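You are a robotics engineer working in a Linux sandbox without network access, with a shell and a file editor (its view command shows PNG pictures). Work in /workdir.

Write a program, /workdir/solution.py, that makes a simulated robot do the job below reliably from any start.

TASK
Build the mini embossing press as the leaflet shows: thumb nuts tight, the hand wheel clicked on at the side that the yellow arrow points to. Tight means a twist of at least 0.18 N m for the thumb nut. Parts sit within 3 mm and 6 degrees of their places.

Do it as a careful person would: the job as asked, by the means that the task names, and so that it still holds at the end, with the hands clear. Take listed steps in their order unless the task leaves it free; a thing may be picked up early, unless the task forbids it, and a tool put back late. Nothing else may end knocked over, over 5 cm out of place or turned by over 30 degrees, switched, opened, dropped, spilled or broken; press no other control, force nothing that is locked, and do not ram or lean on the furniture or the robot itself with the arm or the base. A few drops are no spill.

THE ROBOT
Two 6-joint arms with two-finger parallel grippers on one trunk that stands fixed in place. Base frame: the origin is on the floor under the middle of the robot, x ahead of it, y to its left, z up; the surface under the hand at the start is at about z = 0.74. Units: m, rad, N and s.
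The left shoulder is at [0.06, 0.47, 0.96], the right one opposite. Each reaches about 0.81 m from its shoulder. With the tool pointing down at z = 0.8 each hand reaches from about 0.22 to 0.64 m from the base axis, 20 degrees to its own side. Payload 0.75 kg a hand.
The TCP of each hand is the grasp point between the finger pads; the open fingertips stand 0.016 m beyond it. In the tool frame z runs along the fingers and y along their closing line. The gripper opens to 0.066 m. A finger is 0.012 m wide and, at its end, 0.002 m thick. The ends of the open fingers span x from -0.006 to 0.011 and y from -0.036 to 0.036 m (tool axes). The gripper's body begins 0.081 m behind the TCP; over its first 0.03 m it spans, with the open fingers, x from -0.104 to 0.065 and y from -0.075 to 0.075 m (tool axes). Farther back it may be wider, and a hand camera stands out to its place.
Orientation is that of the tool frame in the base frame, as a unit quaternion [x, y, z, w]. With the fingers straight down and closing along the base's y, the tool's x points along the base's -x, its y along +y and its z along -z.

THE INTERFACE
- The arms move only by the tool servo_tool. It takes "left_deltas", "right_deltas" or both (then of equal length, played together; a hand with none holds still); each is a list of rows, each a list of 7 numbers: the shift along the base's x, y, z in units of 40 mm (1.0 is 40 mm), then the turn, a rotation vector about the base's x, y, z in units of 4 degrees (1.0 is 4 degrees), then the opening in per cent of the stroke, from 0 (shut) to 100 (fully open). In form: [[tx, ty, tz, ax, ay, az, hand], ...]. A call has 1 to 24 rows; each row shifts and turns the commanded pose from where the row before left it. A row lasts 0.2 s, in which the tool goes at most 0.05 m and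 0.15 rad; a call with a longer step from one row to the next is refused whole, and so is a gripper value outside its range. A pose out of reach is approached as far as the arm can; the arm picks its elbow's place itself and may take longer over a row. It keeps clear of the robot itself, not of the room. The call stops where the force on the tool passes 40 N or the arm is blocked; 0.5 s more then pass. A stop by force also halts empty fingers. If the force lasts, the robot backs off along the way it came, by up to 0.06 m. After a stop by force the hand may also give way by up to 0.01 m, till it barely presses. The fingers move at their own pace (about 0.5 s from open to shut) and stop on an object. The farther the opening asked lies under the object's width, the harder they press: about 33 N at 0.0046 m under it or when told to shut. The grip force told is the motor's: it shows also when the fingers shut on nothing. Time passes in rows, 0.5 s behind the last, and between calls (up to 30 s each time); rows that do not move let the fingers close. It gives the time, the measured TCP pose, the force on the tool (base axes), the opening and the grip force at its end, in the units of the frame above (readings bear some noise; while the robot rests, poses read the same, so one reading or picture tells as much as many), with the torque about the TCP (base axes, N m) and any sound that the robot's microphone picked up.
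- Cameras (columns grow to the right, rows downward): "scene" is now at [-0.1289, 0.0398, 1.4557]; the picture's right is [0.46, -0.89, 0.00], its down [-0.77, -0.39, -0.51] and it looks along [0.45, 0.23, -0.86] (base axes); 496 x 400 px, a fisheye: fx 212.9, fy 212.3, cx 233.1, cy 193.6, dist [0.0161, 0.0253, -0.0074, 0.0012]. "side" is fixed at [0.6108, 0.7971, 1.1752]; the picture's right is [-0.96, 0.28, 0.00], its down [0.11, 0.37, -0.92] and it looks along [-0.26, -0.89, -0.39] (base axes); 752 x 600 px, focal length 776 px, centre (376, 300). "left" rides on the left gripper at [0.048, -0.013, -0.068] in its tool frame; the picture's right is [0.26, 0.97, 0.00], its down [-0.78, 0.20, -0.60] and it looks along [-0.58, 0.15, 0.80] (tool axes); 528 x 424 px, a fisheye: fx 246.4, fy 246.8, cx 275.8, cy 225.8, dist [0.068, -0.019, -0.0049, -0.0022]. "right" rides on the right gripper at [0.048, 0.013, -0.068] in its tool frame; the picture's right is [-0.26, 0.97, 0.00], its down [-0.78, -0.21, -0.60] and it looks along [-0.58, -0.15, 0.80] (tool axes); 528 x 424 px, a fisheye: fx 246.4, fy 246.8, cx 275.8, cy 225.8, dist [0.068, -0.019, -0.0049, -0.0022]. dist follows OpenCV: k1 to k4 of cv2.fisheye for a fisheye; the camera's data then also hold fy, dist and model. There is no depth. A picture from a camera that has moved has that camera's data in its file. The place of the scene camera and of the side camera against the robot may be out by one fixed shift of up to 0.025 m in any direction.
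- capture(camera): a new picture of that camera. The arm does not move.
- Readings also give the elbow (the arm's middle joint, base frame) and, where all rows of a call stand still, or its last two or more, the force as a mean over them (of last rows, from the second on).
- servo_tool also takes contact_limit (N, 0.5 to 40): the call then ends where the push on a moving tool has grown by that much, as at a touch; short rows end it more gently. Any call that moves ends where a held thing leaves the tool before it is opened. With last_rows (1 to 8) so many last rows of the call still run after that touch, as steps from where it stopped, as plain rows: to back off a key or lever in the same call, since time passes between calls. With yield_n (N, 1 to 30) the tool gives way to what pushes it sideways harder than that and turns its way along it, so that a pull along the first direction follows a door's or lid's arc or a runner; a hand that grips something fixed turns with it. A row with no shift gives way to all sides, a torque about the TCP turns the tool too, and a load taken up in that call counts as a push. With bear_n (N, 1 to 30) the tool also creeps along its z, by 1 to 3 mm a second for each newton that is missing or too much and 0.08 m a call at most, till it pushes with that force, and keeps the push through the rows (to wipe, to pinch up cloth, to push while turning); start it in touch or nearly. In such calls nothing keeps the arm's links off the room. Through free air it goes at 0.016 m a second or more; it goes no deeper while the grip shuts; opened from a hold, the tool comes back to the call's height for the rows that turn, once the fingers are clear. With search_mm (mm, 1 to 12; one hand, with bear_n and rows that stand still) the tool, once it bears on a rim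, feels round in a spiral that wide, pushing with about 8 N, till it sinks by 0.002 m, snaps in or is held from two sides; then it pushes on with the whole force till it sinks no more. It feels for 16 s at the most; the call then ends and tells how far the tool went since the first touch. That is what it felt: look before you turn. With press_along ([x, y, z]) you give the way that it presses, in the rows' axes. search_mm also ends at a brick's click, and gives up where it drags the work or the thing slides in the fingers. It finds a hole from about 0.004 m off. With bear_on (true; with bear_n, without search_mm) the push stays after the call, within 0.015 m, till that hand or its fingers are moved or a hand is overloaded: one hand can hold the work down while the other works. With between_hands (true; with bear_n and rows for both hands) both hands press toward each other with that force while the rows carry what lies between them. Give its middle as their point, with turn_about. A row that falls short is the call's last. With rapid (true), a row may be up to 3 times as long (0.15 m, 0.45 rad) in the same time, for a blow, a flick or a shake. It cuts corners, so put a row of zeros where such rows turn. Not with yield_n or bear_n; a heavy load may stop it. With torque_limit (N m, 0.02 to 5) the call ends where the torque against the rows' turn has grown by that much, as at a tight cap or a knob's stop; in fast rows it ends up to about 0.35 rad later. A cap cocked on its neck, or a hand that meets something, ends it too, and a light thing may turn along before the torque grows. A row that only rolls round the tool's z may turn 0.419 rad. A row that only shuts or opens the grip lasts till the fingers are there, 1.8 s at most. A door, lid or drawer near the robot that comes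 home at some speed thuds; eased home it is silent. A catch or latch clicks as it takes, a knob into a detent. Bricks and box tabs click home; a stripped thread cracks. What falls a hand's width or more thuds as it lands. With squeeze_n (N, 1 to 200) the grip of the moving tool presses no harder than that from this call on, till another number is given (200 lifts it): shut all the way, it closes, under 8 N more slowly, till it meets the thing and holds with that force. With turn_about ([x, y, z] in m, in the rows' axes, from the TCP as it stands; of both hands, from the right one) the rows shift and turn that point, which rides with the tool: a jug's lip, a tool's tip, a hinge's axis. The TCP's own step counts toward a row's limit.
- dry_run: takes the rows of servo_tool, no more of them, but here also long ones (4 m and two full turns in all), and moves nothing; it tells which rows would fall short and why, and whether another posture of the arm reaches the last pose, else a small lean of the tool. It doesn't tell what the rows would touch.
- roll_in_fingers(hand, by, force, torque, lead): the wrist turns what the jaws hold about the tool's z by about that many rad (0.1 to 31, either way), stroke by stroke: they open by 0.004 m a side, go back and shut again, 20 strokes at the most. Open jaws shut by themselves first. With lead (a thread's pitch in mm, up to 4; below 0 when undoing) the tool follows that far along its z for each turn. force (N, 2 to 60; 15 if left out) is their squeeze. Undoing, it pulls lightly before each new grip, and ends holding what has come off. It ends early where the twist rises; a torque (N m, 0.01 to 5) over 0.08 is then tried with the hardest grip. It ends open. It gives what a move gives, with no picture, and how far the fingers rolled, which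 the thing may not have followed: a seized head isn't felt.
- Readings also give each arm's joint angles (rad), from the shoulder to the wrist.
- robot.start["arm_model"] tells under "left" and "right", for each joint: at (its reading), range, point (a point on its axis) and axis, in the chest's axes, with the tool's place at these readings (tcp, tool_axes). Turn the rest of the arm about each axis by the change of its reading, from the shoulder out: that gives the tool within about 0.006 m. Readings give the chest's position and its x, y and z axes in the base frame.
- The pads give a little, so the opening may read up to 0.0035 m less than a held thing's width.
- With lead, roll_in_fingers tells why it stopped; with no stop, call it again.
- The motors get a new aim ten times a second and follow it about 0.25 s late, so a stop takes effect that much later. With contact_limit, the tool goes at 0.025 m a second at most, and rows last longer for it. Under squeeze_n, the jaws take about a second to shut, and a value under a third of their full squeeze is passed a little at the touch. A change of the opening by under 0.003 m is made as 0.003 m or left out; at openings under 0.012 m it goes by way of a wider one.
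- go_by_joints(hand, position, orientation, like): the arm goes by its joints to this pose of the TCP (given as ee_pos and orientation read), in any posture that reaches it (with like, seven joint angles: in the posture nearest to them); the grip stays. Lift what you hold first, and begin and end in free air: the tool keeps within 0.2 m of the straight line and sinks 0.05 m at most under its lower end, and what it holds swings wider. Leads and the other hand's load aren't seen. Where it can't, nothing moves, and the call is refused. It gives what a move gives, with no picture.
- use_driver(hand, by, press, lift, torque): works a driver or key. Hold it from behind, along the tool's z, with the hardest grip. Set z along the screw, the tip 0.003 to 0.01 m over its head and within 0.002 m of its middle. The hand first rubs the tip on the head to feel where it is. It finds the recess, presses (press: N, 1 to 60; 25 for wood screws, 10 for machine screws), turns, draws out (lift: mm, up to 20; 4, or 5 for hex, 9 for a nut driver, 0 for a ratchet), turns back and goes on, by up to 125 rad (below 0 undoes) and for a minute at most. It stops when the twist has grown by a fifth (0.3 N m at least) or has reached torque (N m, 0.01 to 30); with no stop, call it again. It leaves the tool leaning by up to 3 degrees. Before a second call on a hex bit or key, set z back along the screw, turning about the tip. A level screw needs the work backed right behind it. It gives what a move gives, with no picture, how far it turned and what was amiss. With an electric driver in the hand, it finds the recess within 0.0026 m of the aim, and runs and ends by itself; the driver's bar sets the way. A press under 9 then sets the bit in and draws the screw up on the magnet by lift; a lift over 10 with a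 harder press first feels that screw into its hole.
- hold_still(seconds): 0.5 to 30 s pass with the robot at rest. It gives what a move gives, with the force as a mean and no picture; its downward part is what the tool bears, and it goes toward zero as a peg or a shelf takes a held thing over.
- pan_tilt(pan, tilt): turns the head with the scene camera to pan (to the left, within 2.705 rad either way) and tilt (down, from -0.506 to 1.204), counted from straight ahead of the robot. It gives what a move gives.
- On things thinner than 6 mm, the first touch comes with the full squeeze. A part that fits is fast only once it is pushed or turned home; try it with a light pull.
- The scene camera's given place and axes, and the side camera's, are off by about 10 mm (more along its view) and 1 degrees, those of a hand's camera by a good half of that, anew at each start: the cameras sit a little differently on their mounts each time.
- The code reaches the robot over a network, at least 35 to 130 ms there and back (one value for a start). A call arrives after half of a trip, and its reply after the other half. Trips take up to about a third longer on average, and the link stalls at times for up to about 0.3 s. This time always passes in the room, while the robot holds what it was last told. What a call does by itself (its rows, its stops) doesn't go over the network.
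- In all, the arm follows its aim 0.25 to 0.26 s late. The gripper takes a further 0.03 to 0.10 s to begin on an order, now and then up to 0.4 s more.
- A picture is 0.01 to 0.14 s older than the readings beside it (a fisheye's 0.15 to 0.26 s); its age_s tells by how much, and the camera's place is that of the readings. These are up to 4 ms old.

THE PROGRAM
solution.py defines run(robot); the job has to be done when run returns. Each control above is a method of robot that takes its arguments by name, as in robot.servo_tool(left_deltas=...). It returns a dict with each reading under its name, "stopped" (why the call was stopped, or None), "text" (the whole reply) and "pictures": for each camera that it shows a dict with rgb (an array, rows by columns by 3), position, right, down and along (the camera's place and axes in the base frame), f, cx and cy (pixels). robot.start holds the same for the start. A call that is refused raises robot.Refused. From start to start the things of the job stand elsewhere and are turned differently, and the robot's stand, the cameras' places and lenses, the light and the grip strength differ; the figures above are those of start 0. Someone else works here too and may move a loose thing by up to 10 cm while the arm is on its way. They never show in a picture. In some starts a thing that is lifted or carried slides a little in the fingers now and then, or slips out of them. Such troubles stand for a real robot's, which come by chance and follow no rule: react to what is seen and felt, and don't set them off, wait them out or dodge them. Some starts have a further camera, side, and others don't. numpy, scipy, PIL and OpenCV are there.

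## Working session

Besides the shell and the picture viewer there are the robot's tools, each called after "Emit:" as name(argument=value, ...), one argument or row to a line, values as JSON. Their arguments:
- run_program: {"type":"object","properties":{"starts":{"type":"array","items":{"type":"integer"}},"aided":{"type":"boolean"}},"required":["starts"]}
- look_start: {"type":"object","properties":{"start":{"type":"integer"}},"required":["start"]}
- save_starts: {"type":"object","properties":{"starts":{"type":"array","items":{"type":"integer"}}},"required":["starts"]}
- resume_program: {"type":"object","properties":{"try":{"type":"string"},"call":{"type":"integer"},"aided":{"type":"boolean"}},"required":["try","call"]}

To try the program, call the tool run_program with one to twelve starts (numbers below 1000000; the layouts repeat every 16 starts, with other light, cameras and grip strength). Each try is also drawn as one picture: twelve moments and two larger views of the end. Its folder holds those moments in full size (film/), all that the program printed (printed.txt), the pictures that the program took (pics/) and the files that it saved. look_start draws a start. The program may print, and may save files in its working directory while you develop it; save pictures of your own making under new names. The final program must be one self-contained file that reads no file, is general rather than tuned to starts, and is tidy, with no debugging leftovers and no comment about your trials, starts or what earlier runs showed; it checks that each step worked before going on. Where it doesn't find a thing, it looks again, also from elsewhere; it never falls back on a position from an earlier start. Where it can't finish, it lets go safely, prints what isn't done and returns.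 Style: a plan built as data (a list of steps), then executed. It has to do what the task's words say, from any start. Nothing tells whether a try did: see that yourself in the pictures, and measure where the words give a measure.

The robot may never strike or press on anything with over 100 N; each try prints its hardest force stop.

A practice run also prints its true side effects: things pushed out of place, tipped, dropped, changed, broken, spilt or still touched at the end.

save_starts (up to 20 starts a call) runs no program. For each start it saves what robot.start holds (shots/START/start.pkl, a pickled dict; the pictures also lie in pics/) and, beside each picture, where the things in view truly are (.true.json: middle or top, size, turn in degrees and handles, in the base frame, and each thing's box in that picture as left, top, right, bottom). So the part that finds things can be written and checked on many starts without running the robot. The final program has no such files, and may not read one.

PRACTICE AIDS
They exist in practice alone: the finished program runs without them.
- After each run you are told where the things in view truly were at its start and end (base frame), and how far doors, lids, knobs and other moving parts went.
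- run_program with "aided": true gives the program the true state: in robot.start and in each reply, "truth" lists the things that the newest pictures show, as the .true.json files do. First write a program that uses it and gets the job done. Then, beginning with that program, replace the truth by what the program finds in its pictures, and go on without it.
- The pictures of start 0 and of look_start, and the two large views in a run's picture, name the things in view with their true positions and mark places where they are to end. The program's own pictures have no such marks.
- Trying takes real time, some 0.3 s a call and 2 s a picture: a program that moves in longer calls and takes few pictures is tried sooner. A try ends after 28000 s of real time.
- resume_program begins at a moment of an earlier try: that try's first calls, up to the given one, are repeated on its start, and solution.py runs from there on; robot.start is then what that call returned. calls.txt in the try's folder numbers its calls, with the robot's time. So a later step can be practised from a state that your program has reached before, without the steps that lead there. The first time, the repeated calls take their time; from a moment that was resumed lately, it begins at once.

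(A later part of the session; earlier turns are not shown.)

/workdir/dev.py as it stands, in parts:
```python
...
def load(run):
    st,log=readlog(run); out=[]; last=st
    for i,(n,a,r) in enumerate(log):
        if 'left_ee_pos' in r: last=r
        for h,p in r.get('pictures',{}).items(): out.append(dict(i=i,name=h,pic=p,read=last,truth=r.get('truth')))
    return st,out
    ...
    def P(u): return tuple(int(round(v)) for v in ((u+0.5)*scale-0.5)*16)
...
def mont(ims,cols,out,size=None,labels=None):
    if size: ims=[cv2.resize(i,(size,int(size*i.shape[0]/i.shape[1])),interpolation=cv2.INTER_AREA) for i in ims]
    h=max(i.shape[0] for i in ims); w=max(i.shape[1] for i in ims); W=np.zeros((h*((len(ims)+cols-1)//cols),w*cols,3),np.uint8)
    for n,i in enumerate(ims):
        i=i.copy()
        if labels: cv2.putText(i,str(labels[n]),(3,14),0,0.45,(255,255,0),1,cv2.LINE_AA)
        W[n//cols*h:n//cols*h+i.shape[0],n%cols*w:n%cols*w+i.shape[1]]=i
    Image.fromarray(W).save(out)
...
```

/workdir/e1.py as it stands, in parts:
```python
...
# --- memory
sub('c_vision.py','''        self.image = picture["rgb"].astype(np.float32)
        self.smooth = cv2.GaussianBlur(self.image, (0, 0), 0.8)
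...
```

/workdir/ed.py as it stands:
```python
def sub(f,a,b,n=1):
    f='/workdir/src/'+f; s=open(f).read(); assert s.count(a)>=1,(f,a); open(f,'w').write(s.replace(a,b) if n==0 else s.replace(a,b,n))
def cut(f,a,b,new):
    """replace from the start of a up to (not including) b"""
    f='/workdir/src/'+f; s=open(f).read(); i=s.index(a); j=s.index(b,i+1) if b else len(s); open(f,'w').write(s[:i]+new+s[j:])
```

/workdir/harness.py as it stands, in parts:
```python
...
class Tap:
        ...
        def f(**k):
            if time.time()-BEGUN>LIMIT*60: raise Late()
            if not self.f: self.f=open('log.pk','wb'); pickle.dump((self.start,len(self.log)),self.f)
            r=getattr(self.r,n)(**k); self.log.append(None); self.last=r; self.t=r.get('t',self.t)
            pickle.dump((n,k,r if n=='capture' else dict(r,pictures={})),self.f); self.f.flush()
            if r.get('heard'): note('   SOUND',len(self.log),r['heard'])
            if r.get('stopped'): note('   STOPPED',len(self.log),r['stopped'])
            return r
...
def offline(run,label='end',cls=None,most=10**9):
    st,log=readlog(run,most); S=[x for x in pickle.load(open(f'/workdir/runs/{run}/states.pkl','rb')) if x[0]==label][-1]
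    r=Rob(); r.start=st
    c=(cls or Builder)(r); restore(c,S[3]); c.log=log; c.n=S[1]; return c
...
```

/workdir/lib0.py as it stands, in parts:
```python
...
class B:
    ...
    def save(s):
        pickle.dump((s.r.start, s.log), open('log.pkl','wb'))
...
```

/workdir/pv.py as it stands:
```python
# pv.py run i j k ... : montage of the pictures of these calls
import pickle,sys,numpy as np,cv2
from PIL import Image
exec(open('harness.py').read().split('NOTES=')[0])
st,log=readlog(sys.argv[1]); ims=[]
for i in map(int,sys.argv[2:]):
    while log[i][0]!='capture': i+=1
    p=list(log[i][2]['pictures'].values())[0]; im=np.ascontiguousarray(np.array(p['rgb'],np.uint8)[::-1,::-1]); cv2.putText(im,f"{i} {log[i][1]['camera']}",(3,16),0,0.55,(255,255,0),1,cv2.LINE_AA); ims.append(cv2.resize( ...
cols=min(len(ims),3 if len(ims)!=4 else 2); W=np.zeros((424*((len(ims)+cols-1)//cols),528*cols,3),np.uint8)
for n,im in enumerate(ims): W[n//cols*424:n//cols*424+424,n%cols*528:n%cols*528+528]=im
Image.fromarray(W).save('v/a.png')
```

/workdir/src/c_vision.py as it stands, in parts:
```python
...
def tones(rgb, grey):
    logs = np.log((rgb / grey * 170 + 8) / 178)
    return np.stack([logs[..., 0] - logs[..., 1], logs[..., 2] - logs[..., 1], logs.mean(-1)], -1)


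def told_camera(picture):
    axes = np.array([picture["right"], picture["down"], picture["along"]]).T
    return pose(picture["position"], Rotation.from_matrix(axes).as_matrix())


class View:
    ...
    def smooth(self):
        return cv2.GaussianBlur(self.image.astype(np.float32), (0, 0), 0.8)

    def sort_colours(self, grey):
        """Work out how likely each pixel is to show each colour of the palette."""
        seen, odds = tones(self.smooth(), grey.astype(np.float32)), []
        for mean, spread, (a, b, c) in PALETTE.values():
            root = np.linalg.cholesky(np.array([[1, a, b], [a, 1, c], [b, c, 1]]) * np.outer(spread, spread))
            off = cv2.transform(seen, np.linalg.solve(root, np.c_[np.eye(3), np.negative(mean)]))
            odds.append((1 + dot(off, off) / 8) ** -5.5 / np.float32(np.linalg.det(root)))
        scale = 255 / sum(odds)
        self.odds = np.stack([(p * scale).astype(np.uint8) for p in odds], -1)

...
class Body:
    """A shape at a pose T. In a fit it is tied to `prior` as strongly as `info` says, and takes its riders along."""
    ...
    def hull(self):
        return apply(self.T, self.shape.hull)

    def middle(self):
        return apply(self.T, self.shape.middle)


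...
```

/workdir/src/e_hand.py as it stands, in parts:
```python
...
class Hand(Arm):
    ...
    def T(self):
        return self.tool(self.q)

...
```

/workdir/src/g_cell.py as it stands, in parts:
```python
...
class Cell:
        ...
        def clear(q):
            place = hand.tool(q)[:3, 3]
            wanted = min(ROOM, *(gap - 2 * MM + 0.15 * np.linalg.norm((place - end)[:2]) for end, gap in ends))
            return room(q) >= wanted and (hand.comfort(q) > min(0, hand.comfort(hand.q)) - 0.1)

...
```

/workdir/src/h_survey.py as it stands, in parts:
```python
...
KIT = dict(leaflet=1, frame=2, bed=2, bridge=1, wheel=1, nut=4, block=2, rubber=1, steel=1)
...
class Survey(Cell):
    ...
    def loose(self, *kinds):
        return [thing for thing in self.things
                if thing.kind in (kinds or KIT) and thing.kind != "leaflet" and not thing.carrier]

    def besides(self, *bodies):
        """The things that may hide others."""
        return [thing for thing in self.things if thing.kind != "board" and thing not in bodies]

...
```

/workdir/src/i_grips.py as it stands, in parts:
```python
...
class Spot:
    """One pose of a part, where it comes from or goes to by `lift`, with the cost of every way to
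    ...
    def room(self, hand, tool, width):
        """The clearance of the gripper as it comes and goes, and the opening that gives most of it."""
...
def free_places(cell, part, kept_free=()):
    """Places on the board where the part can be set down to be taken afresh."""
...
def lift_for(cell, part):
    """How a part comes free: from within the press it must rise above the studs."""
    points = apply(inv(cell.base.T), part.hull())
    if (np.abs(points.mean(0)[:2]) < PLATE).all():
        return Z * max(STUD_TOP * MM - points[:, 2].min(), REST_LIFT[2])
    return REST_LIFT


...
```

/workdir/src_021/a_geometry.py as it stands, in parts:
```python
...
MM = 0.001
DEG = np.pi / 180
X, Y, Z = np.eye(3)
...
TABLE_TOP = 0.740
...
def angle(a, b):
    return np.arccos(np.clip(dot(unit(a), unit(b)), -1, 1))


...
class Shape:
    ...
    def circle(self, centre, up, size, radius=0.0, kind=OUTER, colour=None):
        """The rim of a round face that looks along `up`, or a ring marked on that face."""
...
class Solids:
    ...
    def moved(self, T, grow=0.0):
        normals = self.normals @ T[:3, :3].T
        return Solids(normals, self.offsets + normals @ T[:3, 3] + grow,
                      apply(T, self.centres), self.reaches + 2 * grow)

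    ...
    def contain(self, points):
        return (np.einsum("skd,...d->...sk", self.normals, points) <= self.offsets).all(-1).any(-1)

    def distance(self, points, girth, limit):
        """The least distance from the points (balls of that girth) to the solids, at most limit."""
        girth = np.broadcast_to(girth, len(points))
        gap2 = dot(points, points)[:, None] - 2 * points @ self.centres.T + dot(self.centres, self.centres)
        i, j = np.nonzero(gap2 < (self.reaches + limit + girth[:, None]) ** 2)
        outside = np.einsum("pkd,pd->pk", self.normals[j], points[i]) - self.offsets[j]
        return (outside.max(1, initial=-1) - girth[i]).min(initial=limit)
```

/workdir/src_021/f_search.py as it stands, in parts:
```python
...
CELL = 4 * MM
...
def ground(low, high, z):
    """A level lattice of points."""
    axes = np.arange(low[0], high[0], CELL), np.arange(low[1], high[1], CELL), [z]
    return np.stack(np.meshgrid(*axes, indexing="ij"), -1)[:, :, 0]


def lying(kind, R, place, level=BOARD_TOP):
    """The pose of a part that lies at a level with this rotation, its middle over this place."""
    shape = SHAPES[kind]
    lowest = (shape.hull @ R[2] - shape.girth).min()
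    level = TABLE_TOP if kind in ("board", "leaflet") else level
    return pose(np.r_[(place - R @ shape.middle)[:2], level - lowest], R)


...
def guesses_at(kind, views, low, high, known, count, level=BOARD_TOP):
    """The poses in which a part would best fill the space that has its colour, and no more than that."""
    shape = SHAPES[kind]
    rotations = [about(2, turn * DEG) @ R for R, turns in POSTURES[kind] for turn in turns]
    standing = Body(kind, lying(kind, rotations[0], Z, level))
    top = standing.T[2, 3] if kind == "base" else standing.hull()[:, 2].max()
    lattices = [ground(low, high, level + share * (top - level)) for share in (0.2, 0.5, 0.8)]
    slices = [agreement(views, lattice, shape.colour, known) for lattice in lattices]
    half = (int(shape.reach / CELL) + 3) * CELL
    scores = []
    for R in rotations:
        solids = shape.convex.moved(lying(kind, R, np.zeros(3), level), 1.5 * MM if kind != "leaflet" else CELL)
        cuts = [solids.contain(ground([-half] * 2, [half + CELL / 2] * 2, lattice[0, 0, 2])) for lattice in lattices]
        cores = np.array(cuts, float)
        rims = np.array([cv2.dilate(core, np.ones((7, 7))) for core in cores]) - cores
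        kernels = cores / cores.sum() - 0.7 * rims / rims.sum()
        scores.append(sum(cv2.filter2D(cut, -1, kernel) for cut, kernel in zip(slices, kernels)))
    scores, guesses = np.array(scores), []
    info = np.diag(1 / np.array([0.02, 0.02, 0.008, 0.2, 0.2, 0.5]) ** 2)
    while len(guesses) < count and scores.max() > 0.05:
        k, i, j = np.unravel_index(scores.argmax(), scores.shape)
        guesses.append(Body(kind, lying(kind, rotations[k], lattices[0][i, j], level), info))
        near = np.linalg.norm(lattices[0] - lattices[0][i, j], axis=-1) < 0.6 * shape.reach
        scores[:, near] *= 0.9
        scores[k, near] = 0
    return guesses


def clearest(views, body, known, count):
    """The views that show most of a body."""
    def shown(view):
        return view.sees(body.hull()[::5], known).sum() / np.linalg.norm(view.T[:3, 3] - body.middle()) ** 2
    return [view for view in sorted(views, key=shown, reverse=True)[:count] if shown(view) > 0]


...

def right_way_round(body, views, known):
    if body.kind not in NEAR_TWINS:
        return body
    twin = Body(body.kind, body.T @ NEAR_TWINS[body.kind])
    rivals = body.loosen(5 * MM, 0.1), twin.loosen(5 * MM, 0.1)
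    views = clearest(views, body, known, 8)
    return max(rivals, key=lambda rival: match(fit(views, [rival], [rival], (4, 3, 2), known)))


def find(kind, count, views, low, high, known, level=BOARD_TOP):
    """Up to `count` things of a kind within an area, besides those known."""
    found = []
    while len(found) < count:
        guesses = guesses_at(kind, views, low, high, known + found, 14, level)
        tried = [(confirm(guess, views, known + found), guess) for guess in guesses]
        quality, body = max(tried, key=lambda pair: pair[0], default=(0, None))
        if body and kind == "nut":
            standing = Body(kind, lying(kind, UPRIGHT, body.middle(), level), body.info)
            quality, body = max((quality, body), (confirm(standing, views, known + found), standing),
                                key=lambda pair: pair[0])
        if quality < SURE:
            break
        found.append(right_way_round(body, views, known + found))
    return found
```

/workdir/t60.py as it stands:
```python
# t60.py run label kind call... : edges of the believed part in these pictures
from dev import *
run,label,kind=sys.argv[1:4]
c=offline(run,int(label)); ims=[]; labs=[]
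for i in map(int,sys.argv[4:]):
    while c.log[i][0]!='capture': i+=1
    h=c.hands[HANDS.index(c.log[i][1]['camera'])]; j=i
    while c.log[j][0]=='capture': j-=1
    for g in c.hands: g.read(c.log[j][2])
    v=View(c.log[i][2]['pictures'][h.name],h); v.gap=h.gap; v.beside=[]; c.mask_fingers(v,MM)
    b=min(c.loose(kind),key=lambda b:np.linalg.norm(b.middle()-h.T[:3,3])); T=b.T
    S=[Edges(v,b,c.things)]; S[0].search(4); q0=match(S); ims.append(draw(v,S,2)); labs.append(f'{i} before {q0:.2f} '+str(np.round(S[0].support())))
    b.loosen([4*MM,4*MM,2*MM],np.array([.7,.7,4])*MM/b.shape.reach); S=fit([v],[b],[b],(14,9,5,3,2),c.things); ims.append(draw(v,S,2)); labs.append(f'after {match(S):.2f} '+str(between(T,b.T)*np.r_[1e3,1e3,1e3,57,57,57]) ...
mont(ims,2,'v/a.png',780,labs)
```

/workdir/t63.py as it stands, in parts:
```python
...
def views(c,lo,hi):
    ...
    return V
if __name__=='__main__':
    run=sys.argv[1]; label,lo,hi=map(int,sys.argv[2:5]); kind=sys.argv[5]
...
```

View /workdir/v/a.png

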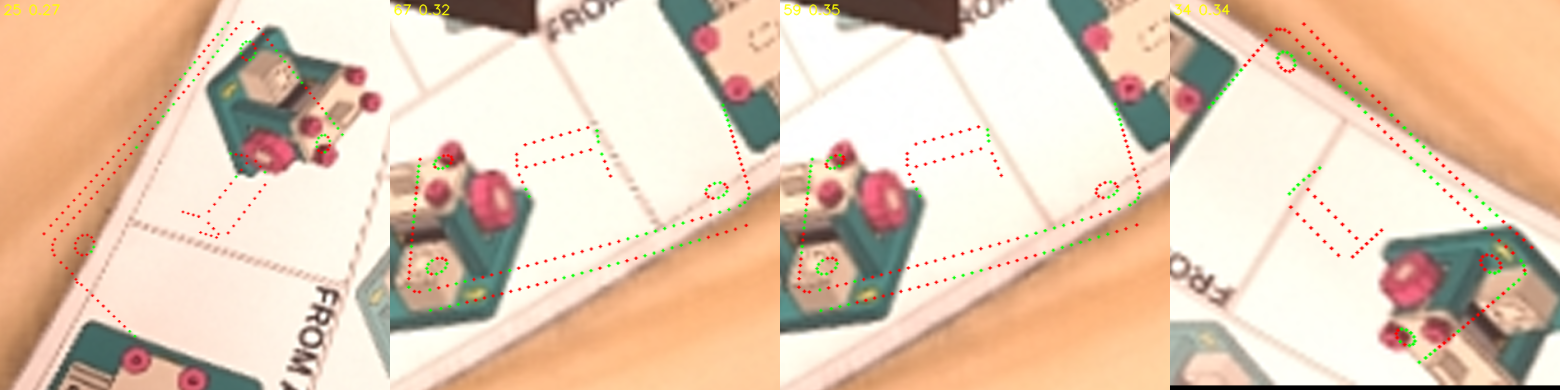

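```bash
cd /workdir; export OMP_NUM_THREADS=1; cp -r src src_023; cat ed.py; cat > p1.py <<'E'
from ed import *
sub('c_vision.py','''def told_camera(picture):''','''def unclipped(rgb, grey):
    """Make up for burnt-out channels from the next cooler one, as on a cream surface."""
    for k, warmth in ((1, 1.09), (0, 1.0)):
        guess = rgb[..., k + 1] * (warmth * grey[k] / grey[k + 1])
        rgb[..., k] += np.maximum(guess - rgb[..., k], 0) * np.clip((rgb[..., k] - 244) / 8, 0, 1)
    return rgb


def told_camera(picture):''')
sub('c_vision.py','''tones(self.smooth(), grey.astype(np.float32)), []''','''tones(unclipped(self.smooth(), grey), grey.astype(np.float32)), []''')
cut('f_search.py','''    scores = []
    for R in rotations:''','''def clearest(''','''    scores = []
    for R in rotations:
        solids = shape.convex.moved(lying(kind, R, np.zeros(3), level), 1.5 * MM if kind != "leaflet" else CELL)
        cuts = [solids.contain(ground([-half] * 2, [half + CELL / 2] * 2, lattice[0, 0, 2])) for lattice in lattices]
        cores = np.array(cuts, float)
        rims = np.array([cv2.dilate(core, np.ones((7, 7))) for core in cores]) * (1 - cores.max(0))
        kernels = cores / cores.sum() - 0.7 * rims / rims.sum()
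        scores.append(sum(cv2.filter2D(cut, -1, kernel) for cut, kernel in zip(slices, kernels)))
    scores, ups, guesses = np.array(scores), np.array(rotations)[:, 2], []
    info = np.diag(1 / np.array([0.02, 0.02, 0.008, 0.2, 0.2, 0.5]) ** 2)
    while len(guesses) < count and scores.max() > 0.05:
        k, i, j = np.unravel_index(scores.argmax(), scores.shape)
        guesses.append(Body(kind, lying(kind, rotations[k], lattices[0][i, j], level), info))
        near = np.linalg.norm(lattices[0] - lattices[0][i, j], axis=-1) < 0.6 * shape.reach
        scores[:, near] *= np.where(ups @ ups[k] > 0.999, 0.85, 0.95)[:, None]
        scores[k, near] = 0
    return guesses


''')
sub('f_search.py','''def right_way_round(''','''def plausible(body, known):
    """A part can neither have sunk into the table nor be one of those drawn on the leaflet."""
    points, girth = body.hull(), body.shape.girth
    return body.kind not in KIT or body.kind == "leaflet" or (points[:, 2] - girth).min() > TABLE_TOP - 6 * MM and all(
        thing.solids().distance(points, girth, 1) > 3 * MM for thing in known if thing.kind == "leaflet")


def right_way_round(''')
sub('f_search.py','''        quality, body = max(tried, key=lambda pair: pair[0], default=(0, None))''','''        quality, body = max((pair for pair in tried if plausible(pair[1], known)), key=lambda pair: pair[0], default=(0, None))''')
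E
python p1.py; python t63.py 023_start57 10 443 480 bridge;  python t63.py 023_start48 6 274 311 bed
```

```text
def sub(f,a,b,n=1):
    f='/workdir/src/'+f; s=open(f).read(); assert s.count(a)>=1,(f,a); open(f,'w').write(s.replace(a,b) if n==0 else s.replace(a,b,n))
def cut(f,a,b,new):
    """replace from the start of a up to (not including) b"""
    f='/workdir/src/'+f; s=open(f).read(); i=s.index(a); j=s.index(b,i+1) if b else len(s); open(f,'w').write(s[:i]+new+s[j:])
17 [('leaflet', [0.72, 0.018, 0.745])]
[ 0.55 -0.18  0.77] [0. 0. 0.] -> [ 0.54 -0.18  0.77] [ 2. -0. 10.] 0.91
[ 0.54 -0.18  0.77] [-27.   0. 178.] -> [ 0.54 -0.18  0.77] [   1.    3. -170.] 0.91
[ 0.55 -0.23  0.78] [  0.  22. 179.] -> [ 0.55 -0.23  0.77] [   2.   -8. -172.] 0.23
[ 0.53 -0.14  0.78] [14.  4. 30.] -> [ 0.53 -0.14  0.78] [12.  2. 15.] 0.26
[ 0.55 -0.18  0.77] [-53.   0. 172.] -> [ 0.54 -0.18  0.77] [   1.    3. -170.] 0.9
[ 0.7  -0.03  0.78] [11. 11. 89.] -> [ 0.71 -0.03  0.78] [16. 14. 89.] 0.16
[ 0.56 -0.16  0.78] [ 11. -11. -89.] -> [ 0.56 -0.16  0.78] [ -2. -12. -83.] 0.27
[ 0.56 -0.22  0.78] [   5.  -19. -149.] -> [ 0.56 -0.22  0.78] [   1.  -20. -152.] 0.11
[ 0.54 -0.18  0.77] [ 0. 17.  0.] -> [ 0.54 -0.18  0.77] [ 2. -0. 10.] 0.91
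[ 0.53 -0.13  0.78] [14.  0.  0.] -> [ 0.53 -0.14  0.78] [10.  4. 11.] 0.18
[ 0.51 -0.2   0.78] [11. 11. 89.] -> [ 0.52 -0.2   0.78] [ 5.  2. 89.] 0.13
[ 0.73 -0.    0.78] [14.  0.  0.] -> [ 0.74 -0.01  0.78] [ 11. -17.   4.] 0.4
[ 0.73 -0.06  0.78] [  0.  22. 179.] -> [ 0.75 -0.05  0.77] [-10.  27. 170.] 0.45
[ 0.55 -0.18  0.77] [ 0.  0. 30.] -> [ 0.54 -0.18  0.77] [ 2. -0. 10.] 0.91
14 [('leaflet', [0.69, -0.066, 0.745]), ('bed', [0.437, 0.004, 0.768])]
[0.59 0.31 0.78] [ 0. 90.  0.] -> [0.6  0.31 0.76] [ 3. 84. -6.] 0.43
[0.59 0.31 0.78] [69. 69. 69.] -> [0.59 0.31 0.77] [63. 59. 70.] 0.37
[0.62 0.31 0.75] [  0.   0. 176.] -> [0.62 0.31 0.75] [ 18.   1. 173.] 0.94
[ 0.56 -0.11  0.78] [90.  0.  0.] -> [ 0.56 -0.11  0.77] [105.  20.   2.] 0.15
[ 0.72 -0.24  0.78] [ 0. 90.  0.] -> [ 0.73 -0.24  0.77] [-11.  87.   9.] 0.34
[0.44 0.52 0.78] [69. 69. 69.] -> [0.44 0.52 0.78] [73. 63. 62.] 0.06
[ 0.53 -0.11  0.78] [90.  0.  0.] -> [ 0.53 -0.11  0.78] [97. -3.  9.] 0.15
[ 0.56 -0.15  0.78] [-69.  69.  69.] -> [ 0.56 -0.15  0.78] [-89.  68.  89.] 0.16
[ 0.58 -0.1   0.78] [88. 24. 24.] -> [ 0.58 -0.1   0.77] [108.  26.  27.] 0.21
[ 0.72 -0.24  0.78] [69. 69. 69.] -> [ 0.73 -0.24  0.76] [45. 59. 83.] 0.28
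[0.44 0.52 0.78] [ 0. 90.  0.] -> [0.44 0.52 0.78] [ 2. 91. -4.] 0.02
[ 0.53 -0.15  0.78] [-69.  69.  69.] -> [ 0.53 -0.15  0.78] [-70.  67.  65.] 0.16
[0.44 0.49 0.78] [ 0. 90.  0.] -> [0.44 0.48 0.78] [ 2. 92. -1.] 0.08
[0.62 0.3  0.78] [-110.   30.  110.] -> [0.63 0.31 0.77] [-112.    6.  135.] 0.5
```

```bash
cd /workdir; export OMP_NUM_THREADS=1; cat > t64.py <<'E'
# regression: find all parts again in the survey's pictures
from t63 import *
import dev
for run in sys.argv[1:]:
    n=[s for s in pickle.load(open(f'runs/{run}/states.pkl','rb')) if s[0]==1][0][1]
    c=offline(run,1,None,n); V=views(c,0,n); old=c.things; c.things=[t for t in old if t.kind in('board','base','cradles')]; out=[]
    Q=[]; conf=dev.confirm
    def spy(b,v,k):
        q=conf(b,v,k); Q.append((q,b)); return q
    dev.confirm=spy
    for kind,count in KIT.items():
        beyond=.3*X[:2]*(kind=='leaflet')
        for _ in range(count):
            Q.clear(); f=find(kind,1,V,c.low+beyond,c.high+beyond,c.besides()); c.things+=f
            if not f: out.append(kind+' MISSING %.2f'%max([q for q,b in Q]+[0])); continue
            d=min([np.linalg.norm(o.middle()-f[0].middle()) for o in old if o.kind==kind]+[9]); best=max(q for q,b in Q)
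            hits=[k for k,(q,b) in enumerate(Q[:14]) if q>best-.1 and np.linalg.norm(b.middle()-f[0].middle())<.006]
            out.append(f'{kind[:3]} {best:.2f}/{len(hits)}'+(f' OFF{d*1e3:.0f}' if d>.003 else ''))
    dev.confirm=conf
    print(run[4:],'|'.join(out),flush=True)
E
(python t64.py $(cd runs; ls -d 023_*) > o1.txt 2>&1 &) ; grep -n -E "STEP|TROUBLE|lacking|MARK|STOPPED|SOUND|DRAW" runs/023_start54/notes.txt | cut -c1-170 | tail -22 | head -14;  sed -n '/^STEP block (0, 48/,/lacking {}/p' runs/023_start54/notes.txt | cut -c1-200 | head -30;  sed -n '/^MARK 3/,/lacking {}/p' runs/023_start60/notes.txt | cut -c1-200 | head -30
```

```text
222:STEP block (0, 48, 38.2) ['left42'] 3.94 768 374
230:  lacking {'block': 1}
231:  lacking {} 14
232:STEP block (0, 48, 38.2) [] 9.0 871 421
233:TROUBLE no way to bring the block to its place 421      raise Trouble("no way to bring the " + step.kind + " to its place") <run_path>.Trouble: no way to bring the bl
234:  lacking {}
235:  lacking {} 14
236:STEP block (0, 48, 38.2) [] 9.0 956 452
237:TROUBLE no way to bring the block to its place 452      raise Trouble("no way to bring the " + step.kind + " to its place") <run_path>.Trouble: no way to bring the bl
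238:  lacking {}
239:  lacking {} 14
240:STEP block (0, 48, 38.2) [] 9.0 1035 483
241:TROUBLE no way to bring the block to its place 483      raise Trouble("no way to bring the " + step.kind + " to its place") <run_path>.Trouble: no way to bring the bl
242:  lacking {}
STEP block (0, 48, 38.2) ['left42'] 3.94 768 374
  locate block 0.68 0.19 [-1.44  2.23  3.8 ] [ 1.47 -2.64 -1.07] True
   trim [-2.04  2.44 -3.96] [0.79 0.34 0.12]
   trim [-0.53 -0.67  0.59] [-0.59  0.11 -0.32]
  locate block 0.67 0.65 [-0.4   0.04  0.54] [ 0.44 -0.21  1.06] True
   trim [1.24 0.91 0.96] [ 0.34 -0.01  0.14]
  gap 23.0 32.0
   trim [-0.95 -0.57 -0.71] [-0.08  0.14  0.01]
  lacking {'block': 1}
  lacking {} 14
STEP block (0, 48, 38.2) [] 9.0 871 421
TROUBLE no way to bring the block to its place 421      raise Trouble("no way to bring the " + step.kind + " to its place") <run_path>.Trouble: no way to bring the block to its place 
  lacking {}
STEP block (0, 48, 38.2) [] 9.0 956 452
TROUBLE no way to bring the block to its place 452      raise Trouble("no way to bring the " + step.kind + " to its place") <run_path>.Trouble: no way to bring the block to its place 
  lacking {}
STEP block (0, 48, 38.2) [] 9.0 1035 483
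TROUBLE no way to bring the block to its place 483      raise Trouble("no way to bring the " + step.kind + " to its place") <run_path>.Trouble: no way to bring the block to its place 
  lacking {}
STEP block (0, 48, 38.2) [] 9.0 1116 514
TROUBLE no way to bring the block to its place 514      raise Trouble("no way to bring the " + step.kind + " to its place") <run_path>.Trouble: no way to bring the block to its place 
  lacking {}
STEP block (0, 48, 38.2) [] 9.0 1193 545
TROUBLE no way to bring the block to its place 545      raise Trouble("no way to bring the " + step.kind + " to its place") <run_path>.Trouble: no way to bring the block to its place 
Traceback (most recent call last):
  File "solution.py", line 2521, in run
    cell.perform(step)
    ~~~~~~~~~~~~^^^^^^
  File "solution.py", line 2443, in perform
    raise last
MARK 3 152 348.2 cpu 52 22:11 254
STEP frame (0, 48, 0) ['left12'] 0.18 348 152
  locate frame 0.9 0.9 [-0.42 -0.31 -1.24] [-0.02  0.19 -0.05] False
   trim [ 0.38  0.19 -1.9 ] [ 0.37  0.27 -0.09]
   trim [0.46 0.24 0.72] [ 0.11 -0.07 -0.01]
  locate frame 0.91 0.91 [-0.27  0.14  0.3 ] [ 0.06  0.   -0.02] False
   trim [ 0.41 -0.1   0.59] [-0.2  -0.   -0.11]
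  gap 17.5 18.2
  locate frame 0.81 0.81 [ 0.45 -0.66  1.26] [-0.31 -0.18 -0.12] False
   SOUND 164 thud
   STOPPED 164 stopped in row 13 (left hand): the held thing left the tool; the commanded pose is now the measured one
TROUBLE stopped in row 13 (left hand): the held thing left the tool; the commanded pose is now the measured one 164 ~~~^^^^^^^^^^^^^^^^^^^^^^^^^^^^^^^^^^^^^^^^^^^^^^^^^^^^^^^^^^^^   File "solution.py"
  lacking {'frame': 1}
  lacking {} 14
```

```bash
cd /workdir; export OMP_NUM_THREADS=1; cat > t65.py <<'E'
from dev import *
def top(c,out='v/a.png',extra=()):
    s=1400; im=np.full((int(.62*s),int(1.0*s),3),255,np.uint8); P=lambda p:(int((.5-p[1])*s),int((.8-p[0])*s))
    for b in list(c.things)+list(extra):
        col={'board':(150,150,150),'cradles':(160,100,0),'block':(200,150,0),'nut':(255,0,120),'wheel':(255,0,120)}.get(b.kind,(0,90,120))
        for p in b.hull(): cv2.circle(im,P(p),1,col,-1)
        if not b.carrier: cv2.putText(im,b.kind,P(b.middle()),0,.4,(0,0,0))
    Image.fromarray(im).save(out)
if __name__=='__main__':
    for run,kind,step in (('023_start54','block',8),('023_start60','frame',3)):
        for label in (step,'end'):
            c=offline(run,label,None,0)
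            for p in c.loose(kind): print(run,label,np.round(p.T[:3,3],3),np.round(p.T[:3,:3],2).tolist(),'low',(p.hull()[:,2]-p.shape.girth).min())
        top(c,f'v/{kind}.png'); p=c.loose(kind)[0]
        s=Spot(c,p,p.T,lift_for(c,p)); print('lift',s.lift,'reachable',np.isfinite(s.least).sum(1), 'places',np.round(free_places(c,p),2).tolist())
        for h in (0,1):
            R=[]
            for g in np.nonzero(np.isfinite(s.least[h]))[0]:
                for k in np.nonzero(np.isfinite(s.cost[h,:,g]))[0]:
                    R.append((round(s.room(c.hands[h],s.tools[k,g],s.grips.widths[g])[0]/MM,1),round(s.cost[h,k,g],2),g//120,round(angle(s.tools[k,g][:3,2],-Z)/DEG)))
            print(h,[tuple(map(float,r)) for r in sorted(R)[::-1][:8]])
    mont([np.array(Image.open(f'v/{k}.png')) for k in('block','frame')],2,'v/a.png',780)
E
python t65.py
```

```text
023_start54 8 [0.63 0.04 0.75] [[0.09, -0.15, 0.99], [-0.03, 0.99, 0.15], [-1.0, -0.04, 0.08]] low 0.7408747202705297
023_start54 end [ 0.39 -0.05  0.8 ] [[1.0, -0.01, 0.02], [0.01, 1.0, 0.03], [-0.02, -0.03, 1.0]] low 0.7913001695133514
lift [0.   0.   0.07] reachable [228 268] places [[0.52, -0.0, 0.75], [0.37, 0.13, 0.75], [0.45, 0.13, 0.75], [0.52, 0.08, 0.75], [0.43, 0.21, 0.75]]
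0 [(-1.1, 0.64, 0.0, 11.0), (-1.1, 0.64, 0.0, 11.0), (-1.1, 0.29, 0.0, 47.0), (-1.1, 0.29, 0.0, 47.0), (-1.1, 0.29, 0.0, 17.0), (-1.1, 0.29, 0.0, 17.0), (-1.1, 0.23, 0.0, 41.0), (-1.1, 0.23, 0.0, 41.0)]
1 [(-1.1, 0.21, 0.0, 47.0), (-1.1, 0.21, 0.0, 47.0), (-1.1, 0.21, 0.0, 13.0), (-1.1, 0.21, 0.0, 13.0), (-1.1, 0.16, 0.0, 41.0), (-1.1, 0.16, 0.0, 41.0), (-1.1, 0.14, 1.0, 35.0), (-1.1, 0.14, 1.0, 35.0)]
023_start60 3 [0.53 0.16 0.75] [[1.0, -0.0, -0.0], [0.0, 1.0, -0.0], [0.0, 0.0, 1.0]] low 0.7494448251779179
023_start60 end [0.44 0.12 0.78] [[1.0, -0.0, -0.02], [-0.02, 0.0, -1.0], [0.0, 1.0, 0.0]] low 0.7657722956457437
lift [0.   0.   0.09] reachable [130  68] places [[0.53, 0.0, 0.75], [0.53, 0.08, 0.75], [0.47, 0.16, 0.75], [0.55, 0.16, 0.75], [0.51, 0.24, 0.75]]
0 [(1.3, 0.49, 4.0, 6.0), (1.3, 0.48, 4.0, 6.0), (1.3, 0.47, 4.0, 12.0), (1.3, 0.46, 4.0, 12.0), (1.0, 0.47, 4.0, 18.0), (0.6, 0.47, 4.0, 18.0), (0.5, 0.61, 4.0, 0.0), (0.5, 0.53, 4.0, 0.0)]
1 [(0.8, 0.71, 2.0, 30.0), (0.6, 0.89, 2.0, 24.0), (0.6, 0.68, 2.0, 30.0), (0.0, 0.89, 4.0, 54.0), (0.0, 0.87, 4.0, 36.0), (0.0, 0.85, 3.0, 36.0), (0.0, 0.83, 4.0, 48.0), (0.0, 0.83, 4.0, 36.0)]
```

View /workdir/v/a.png

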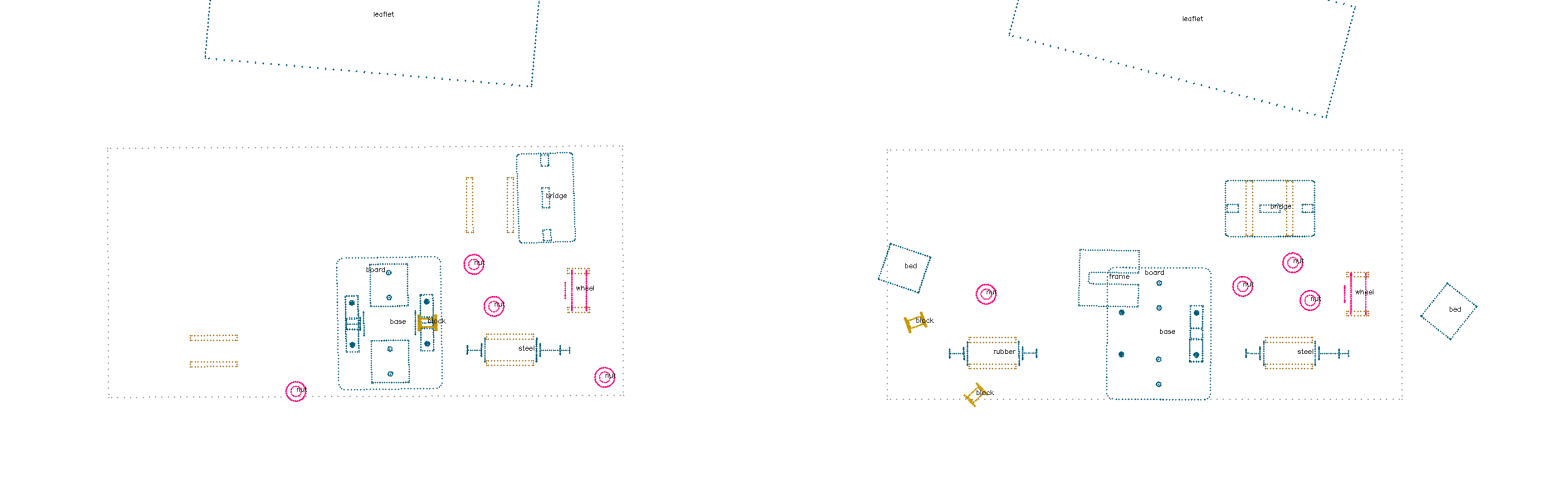

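```bash
cd /workdir; export OMP_NUM_THREADS=1; cat o1.txt; for s in 57 59 58 50; do echo == $s; sed -n '/^MARK 7/,/^MARK 10/p' runs/023_start$s/notes.txt | grep -E "STEP|shove|seated|stroke|wiggle|advance" | cut -c1-100 | awk '/advance/{a=$0;next}{if(a&&/shove|stroke/)print a;a="";print}'; done
```

```text
start48 lea 0.84/2|fra 0.97/1|fra 0.93/2|bed 0.95/1 OFF570|bed 0.88/1|bri 0.83/5 OFF212|whe 0.91/2|nut 0.95/1|nut 0.95/1|nut 0.93/1|nut 0.87/1|blo 0.81/2|blo 0.77/3|rub 0.85/3|ste 0.77/1
== 57
STEP block (0, -48, 38.2) ['right6'] 0.92 691 326
  advance 9.7 [-0.72 -0.73  8.96] [-0.03  0.47  0.3 ]
   shove 13.0 [-1.81 -9.66 -0.7 ]
   shove 0.0 [-1.13 -1.66 -1.41]
  seated [-0.73 -0.56 -0.11] [ 1.13  0.59 -0.03]
STEP block (0, 48, 38.2) ['left1'] 0.96 771 367
  advance 8.0 [ 1.1  -0.45  8.56] [ 0.05  0.3  -0.26]
   shove 13.0 [-0.1   8.73  1.46]
   shove 0.0 [ 0.47 -0.06  1.68]
  seated [-0.16  0.45  2.07] [-1.92 -0.75 -0.61]
STEP steel (0, 0, 56.4) ['right12'] 0.07 841 406
  advance 0.0 [0.14 1.25 1.47] [ 0.12 -0.05 -0.09]
   stroke [-0.35 -1.67  1.62] [ 0.85 -0.59  0.24]
   stroke [0.56 1.57 1.35] [-0.79  0.33 -0.11]
   stroke [0.54 1.46 1.4 ] [ 0.52 -0.44  0.11]
  seated [-0.34  0.78  1.22] [ 1.93 -0.04 -0.01]
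== 59
STEP block (0, -48, 38.2) ['right30'] 1.29 643 301
  advance 8.0 [-0.65  0.19  9.81] [ 0.12 -0.44 -0.28]
   shove 13.0 [-1.22 -8.71  4.27]
   shove 0.0 [ 0.06 -0.82  2.72]
  seated [-0.13 -0.09  2.11] [2.08 0.26 0.01]
STEP block (0, 48, 38.2) ['left42'] 1.77 726 343
  advance 8.0 [-0.12  0.01 10.18] [-0.33 -0.28 -0.21]
   shove 13.0 [-4.08  9.18  0.7 ]
   shove 0.0 [-0.37  0.56  1.24]
  seated [-0.34  0.28 -0.06] [-2.32 -0.07 -1.13]
STEP steel (0, 0, 56.4) ['right6'] 0.04 830 391
  advance 0.0 [0.58 0.73 1.69] [ 0.49 -0.17 -0.28]
   stroke [-0.18 -1.71  1.54] [ 0.82 -0.48 -0.01]
   stroke [0.63 1.21 1.68] [-0.01  0.79 -0.34]
   stroke [0.57 1.13 1.69] [ 0.49 -0.17 -0.2 ]
  seated [0.37 0.88 1.4 ] [-0.57 -0.04 -0.11]
== 58
STEP block (0, -48, 38.2) ['left30'] 1.07 1014 452
  advance 8.0 [-0.5  -1.18  8.69] [-0.32  0.   -0.09]
   shove 13.0 [  1.56 -10.14  -0.16]
   shove 0.0 [-1.14 -0.4  -1.67]
  seated [ 0.88 -1.17  0.11] [-0.71 -0.54  0.24]
STEP block (0, 48, 38.2) ['left6'] 0.98 1090 493
  advance 8.0 [-0.04  0.36  7.99] [ 0.26 -0.09  0.16]
   shove 13.0 [-1.23 10.05  0.21]
   shove 0.0 [-0.8  -0.12  0.25]
  seated [-0.33  0.95 -1.16] [ 1.35 -0.31 -0.56]
STEP steel (0, 0, 56.4) ['right11'] 0.13 1164 531
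  advance 0.0 [ 0.12 -0.58  0.3 ] [-0.49  0.21 -0.04]
   stroke [-0.83 -1.76  0.5 ] [ 0.52 -0.4   0.42]
   stroke [ 0.26  1.67 -0.01] [-0.76  0.28  0.27]
   stroke [-0.02  1.53  0.18] [ 0.11 -0.31  0.39]
  seated [-0.15  0.58 -0.21] [ 0.9   0.02 -0.08]
== 50
STEP block (0, -48, 38.2) ['right29'] 1.16 935 437
  advance 11.2 [ 0.35  0.05 10.78] [-0.01  0.09 -0.09]
   shove 13.0 [ 0.01 -9.3   2.08]
   shove 0.0 [-1.08 -1.08 -1.53]
  seated [-0.22 -0.73  0.28] [ 0.84 -0.19 -0.01]
STEP block (0, 48, 38.2) ['left42'] 1.7 998 471
   wiggle [-0.42  1.06 26.69] [-0.33 -0.19  0.02]
  advance 8.0 [-0.53  0.67 10.13] [0.04 0.02 0.05]
   shove 13.0 [-3.03  9.68  1.68]
   shove 0.0 [-0.02 -0.59  4.  ]
  seated [-0.03  0.81 -0.01] [-1.18  0.01 -0.61]
STEP steel (0, 0, 56.4) ['right0'] 0.02 1064 507
  advance 0.0 [ 0.   -0.81  1.01] [-0.07  0.26  0.02]
   stroke [-0.4  -1.52  0.49] [ 0.47 -0.48  0.37]
   stroke [0.69 1.9  0.  ] [-0.31  0.51 -0.  ]
   stroke [0.5  1.63 0.06] [0.25 0.09 0.1 ]
  seated [0.43 1.01 0.07] [ 1.24 -0.05  0.03]
```

```bash
cd /workdir; export OMP_NUM_THREADS=1; python t60.py 023_start49 10 bridge 492 497; cat o1.txt;  grep -n -B3 -A3 "TROUBLE" runs/023_start51/notes.txt | cut -c1-140 | head -60
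```

```text
start48 lea 0.84/2|fra 0.97/1|fra 0.93/2|bed 0.95/1 OFF570|bed 0.88/1|bri 0.83/5 OFF212|whe 0.91/2|nut 0.95/1|nut 0.95/1|nut 0.93/1|nut 0.87/1|blo 0.81/2|blo 0.77/3|rub 0.85/3|ste 0.77/1
start49 lea 0.98/3|fra 0.97/2|fra 0.96/2|bed 0.97/1|bed 0.91/1|bri 0.93/6|whe 0.93/1|nut 0.95/1|nut 0.94/1|nut 0.93/1|nut 0.92/1|blo 0.85/2|blo 0.80/2|rub 0.90/3|ste 0.83/1
start50 lea 0.91/2|fra 0.94/1|fra 0.94/2|bed 0.90/1|bed MISSING 0.53|bri 0.92/4|whe 0.89/1|nut 0.96/1|nut 0.95/1|nut 0.94/1|nut 0.94/2|blo 0.69/2|blo 0.68/2|rub 0.90/2|ste 0.85/1
6-   trim [ 0.05 -0.42 -0.22] [-0.17  0.07  0.07]
7-  gap 23.8 25.6
8-  locate nut 0.45 0.18 [0. 0. 0.] [0. 0. 0.] True
9:TROUBLE the nut is not where it should be 61 lear_way()   File "solution.py", line 2168, in clear_way     self.take(hops[0])     ~~~~~~~~~
10-  lacking {}
11-  lacking {} 14
12-DRAW [-0.1  -0.02  0.  ] ['nut', 'nut'] 234 97
--
16-   trim [-0.24 -0.39  1.01] [-0.02  0.04 -0.01]
17-  gap 24.0 25.6
18-  locate nut 0.45 0.36 [0. 0. 0.] [0. 0. 0.] True
19:TROUBLE the nut is not where it should be 108 lear_way()   File "solution.py", line 2168, in clear_way     self.take(hops[0])     ~~~~~~~
20-  lacking {'bed': 1}
21-  lacking {} 14
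22-DRAW [-0.1  -0.02  0.  ] ['nut', 'nut'] 328 144
--
26-   trim [1.04 1.27 0.11] [-0.19 -0.1   0.05]
27-  gap 23.8 25.6
28-  locate nut 0.45 0.31 [0. 0. 0.] [0. 0. 0.] True
29:TROUBLE the nut is not where it should be 155 lear_way()   File "solution.py", line 2168, in clear_way     self.take(hops[0])     ~~~~~~~
30-  lacking {'nut': 1}
31-  lacking {} 14
32-DRAW [-0.1  -0.02  0.  ] ['nut', 'nut'] 425 191
--
209-   trim [0.42 0.95 1.26] [-0.23  0.11 -0.21]
210-  gap 50.4 52.0
211-   STOPPED 441 stopped in row 5 (left hand): the held thing left the tool; the commanded pose is now the measured one
212:TROUBLE stopped in row 5 (left hand): the held thing left the tool; the commanded pose is now the measured one 441 ^^^^^^^^^^^^^^^^^^^^^
213-  lacking {}
214-  lacking {} 14
215-STEP bed (-49, 0, 0) ['left30'] 0.74 976 476
--
271-   shove 13.0 [-0.61 -9.36  1.78]
272-   shove 0.0 [-0.58 -2.05 -0.05]
273-  measure 13 0.44 [0.51 0.31] [1.12 0.51 0.44] [-0.56  0.18  1.56] [0.24 0.06 0.16]
274:TROUBLE the block is not where it should be on the press 562 ep.action)(hops[0], step)            ~~~~~~~~~~~~~~~~~~~~~~~~~~^^^^^^^^^^^^
275-  lacking {}
276-  lacking {} 14
277-MARK 8 597 1219.3 cpu 139 22:38 272
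```

View /workdir/v/a.png

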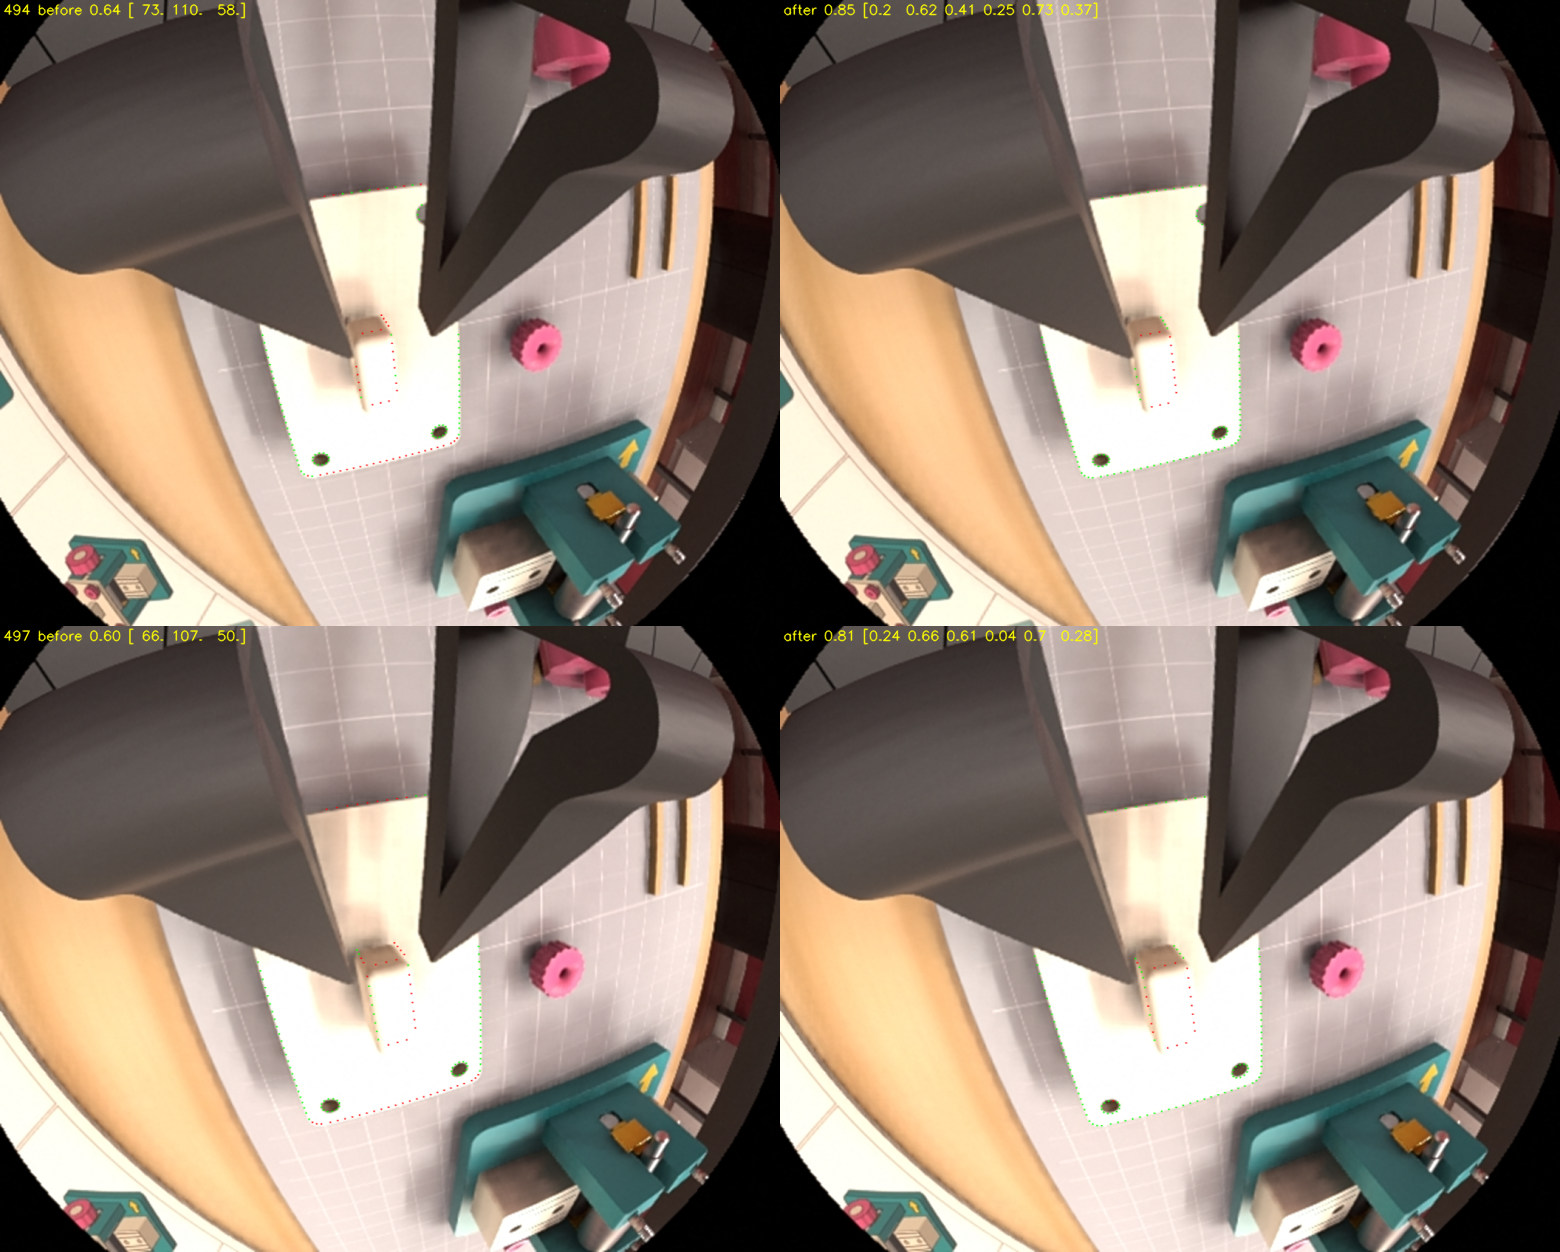

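```bash
cd /workdir; export OMP_NUM_THREADS=1; n=$(grep -m1 "^MARK 1 " runs/023_start50/notes.txt | cut -d' ' -f3); python t63.py 023_start50 1 0 $n bed; python pv.py 023_start51 58 60 107 154; cat o1.txt | tail -n +4
```

```text
19 [('leaflet', [0.766, -0.085, 0.746]), ('bed', [0.552, -0.381, 0.749]), ('bed', [0.604, 0.208, 0.75])]
[ 0.55 -0.38  0.75] [0. 0. 0.] -> [ 0.55 -0.38  0.75] [ 1. -1.  6.] 0.53
[0.6  0.21 0.75] [  0.   0. 154.] -> [0.6  0.21 0.75] [ -1.  -0. 157.] 0.9
[ 0.55 -0.39  0.78] [-69.  69.  69.] -> [ 0.55 -0.39  0.78] [-70.  65.  77.] 0.47
[ 0.55 -0.35  0.78] [90.  0.  0.] -> [ 0.55 -0.35  0.78] [93.  7.  3.] 0.47
[0.6  0.21 0.75] [ 0.  0. 66.] -> [0.6  0.2  0.75] [-1.  7. 72.] 0.42
[0.58 0.22 0.78] [81. 47. 47.] -> [0.58 0.22 0.78] [84. 54. 52.] 0.33
[ 0.55 -0.38  0.75] [  0.   0. 176.] -> [ 0.55 -0.38  0.75] [   1.    1. -174.] 0.53
[0.78 0.12 0.75] [ 0.  0. 22.] -> [0.77 0.11 0.74] [-2. -1. 19.] 0.42
[0.61 0.2  0.78] [-110.   30.  110.] -> [0.61 0.2  0.78] [-111.   18.  116.] 0.4
[ 0.55 -0.38  0.78] [90.  0.  0.] -> [ 0.55 -0.37  0.78] [90.  8.  2.] 0.4
[0.6  0.21 0.78] [81. 47. 47.] -> [0.6  0.21 0.76] [77. 47. 60.] 0.43
[ 0.71 -0.    0.78] [52. 91. 91.] -> [0.71 0.   0.78] [51. 74. 91.] 0.25
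[ 0.78 -0.11  0.75] [  0.   0. 154.] -> [ 0.77 -0.13  0.75] [ 34.  32. 126.] 0.49
[ 0.55 -0.41  0.78] [-69.  69.  69.] -> [ 0.56 -0.41  0.78] [-76.  69.  73.] 0.46
start51 lea 0.95/2|fra 0.93/1|fra 0.93/2|bed 0.95/1|bed 0.76/1 OFF469|bri 0.85/5|whe 0.92/1|nut 0.95/1|nut 0.92/2|nut 0.72/1|nut 0.65/4|blo 0.81/1|blo 0.80/1|rub 0.87/2|ste 0.86/1
```

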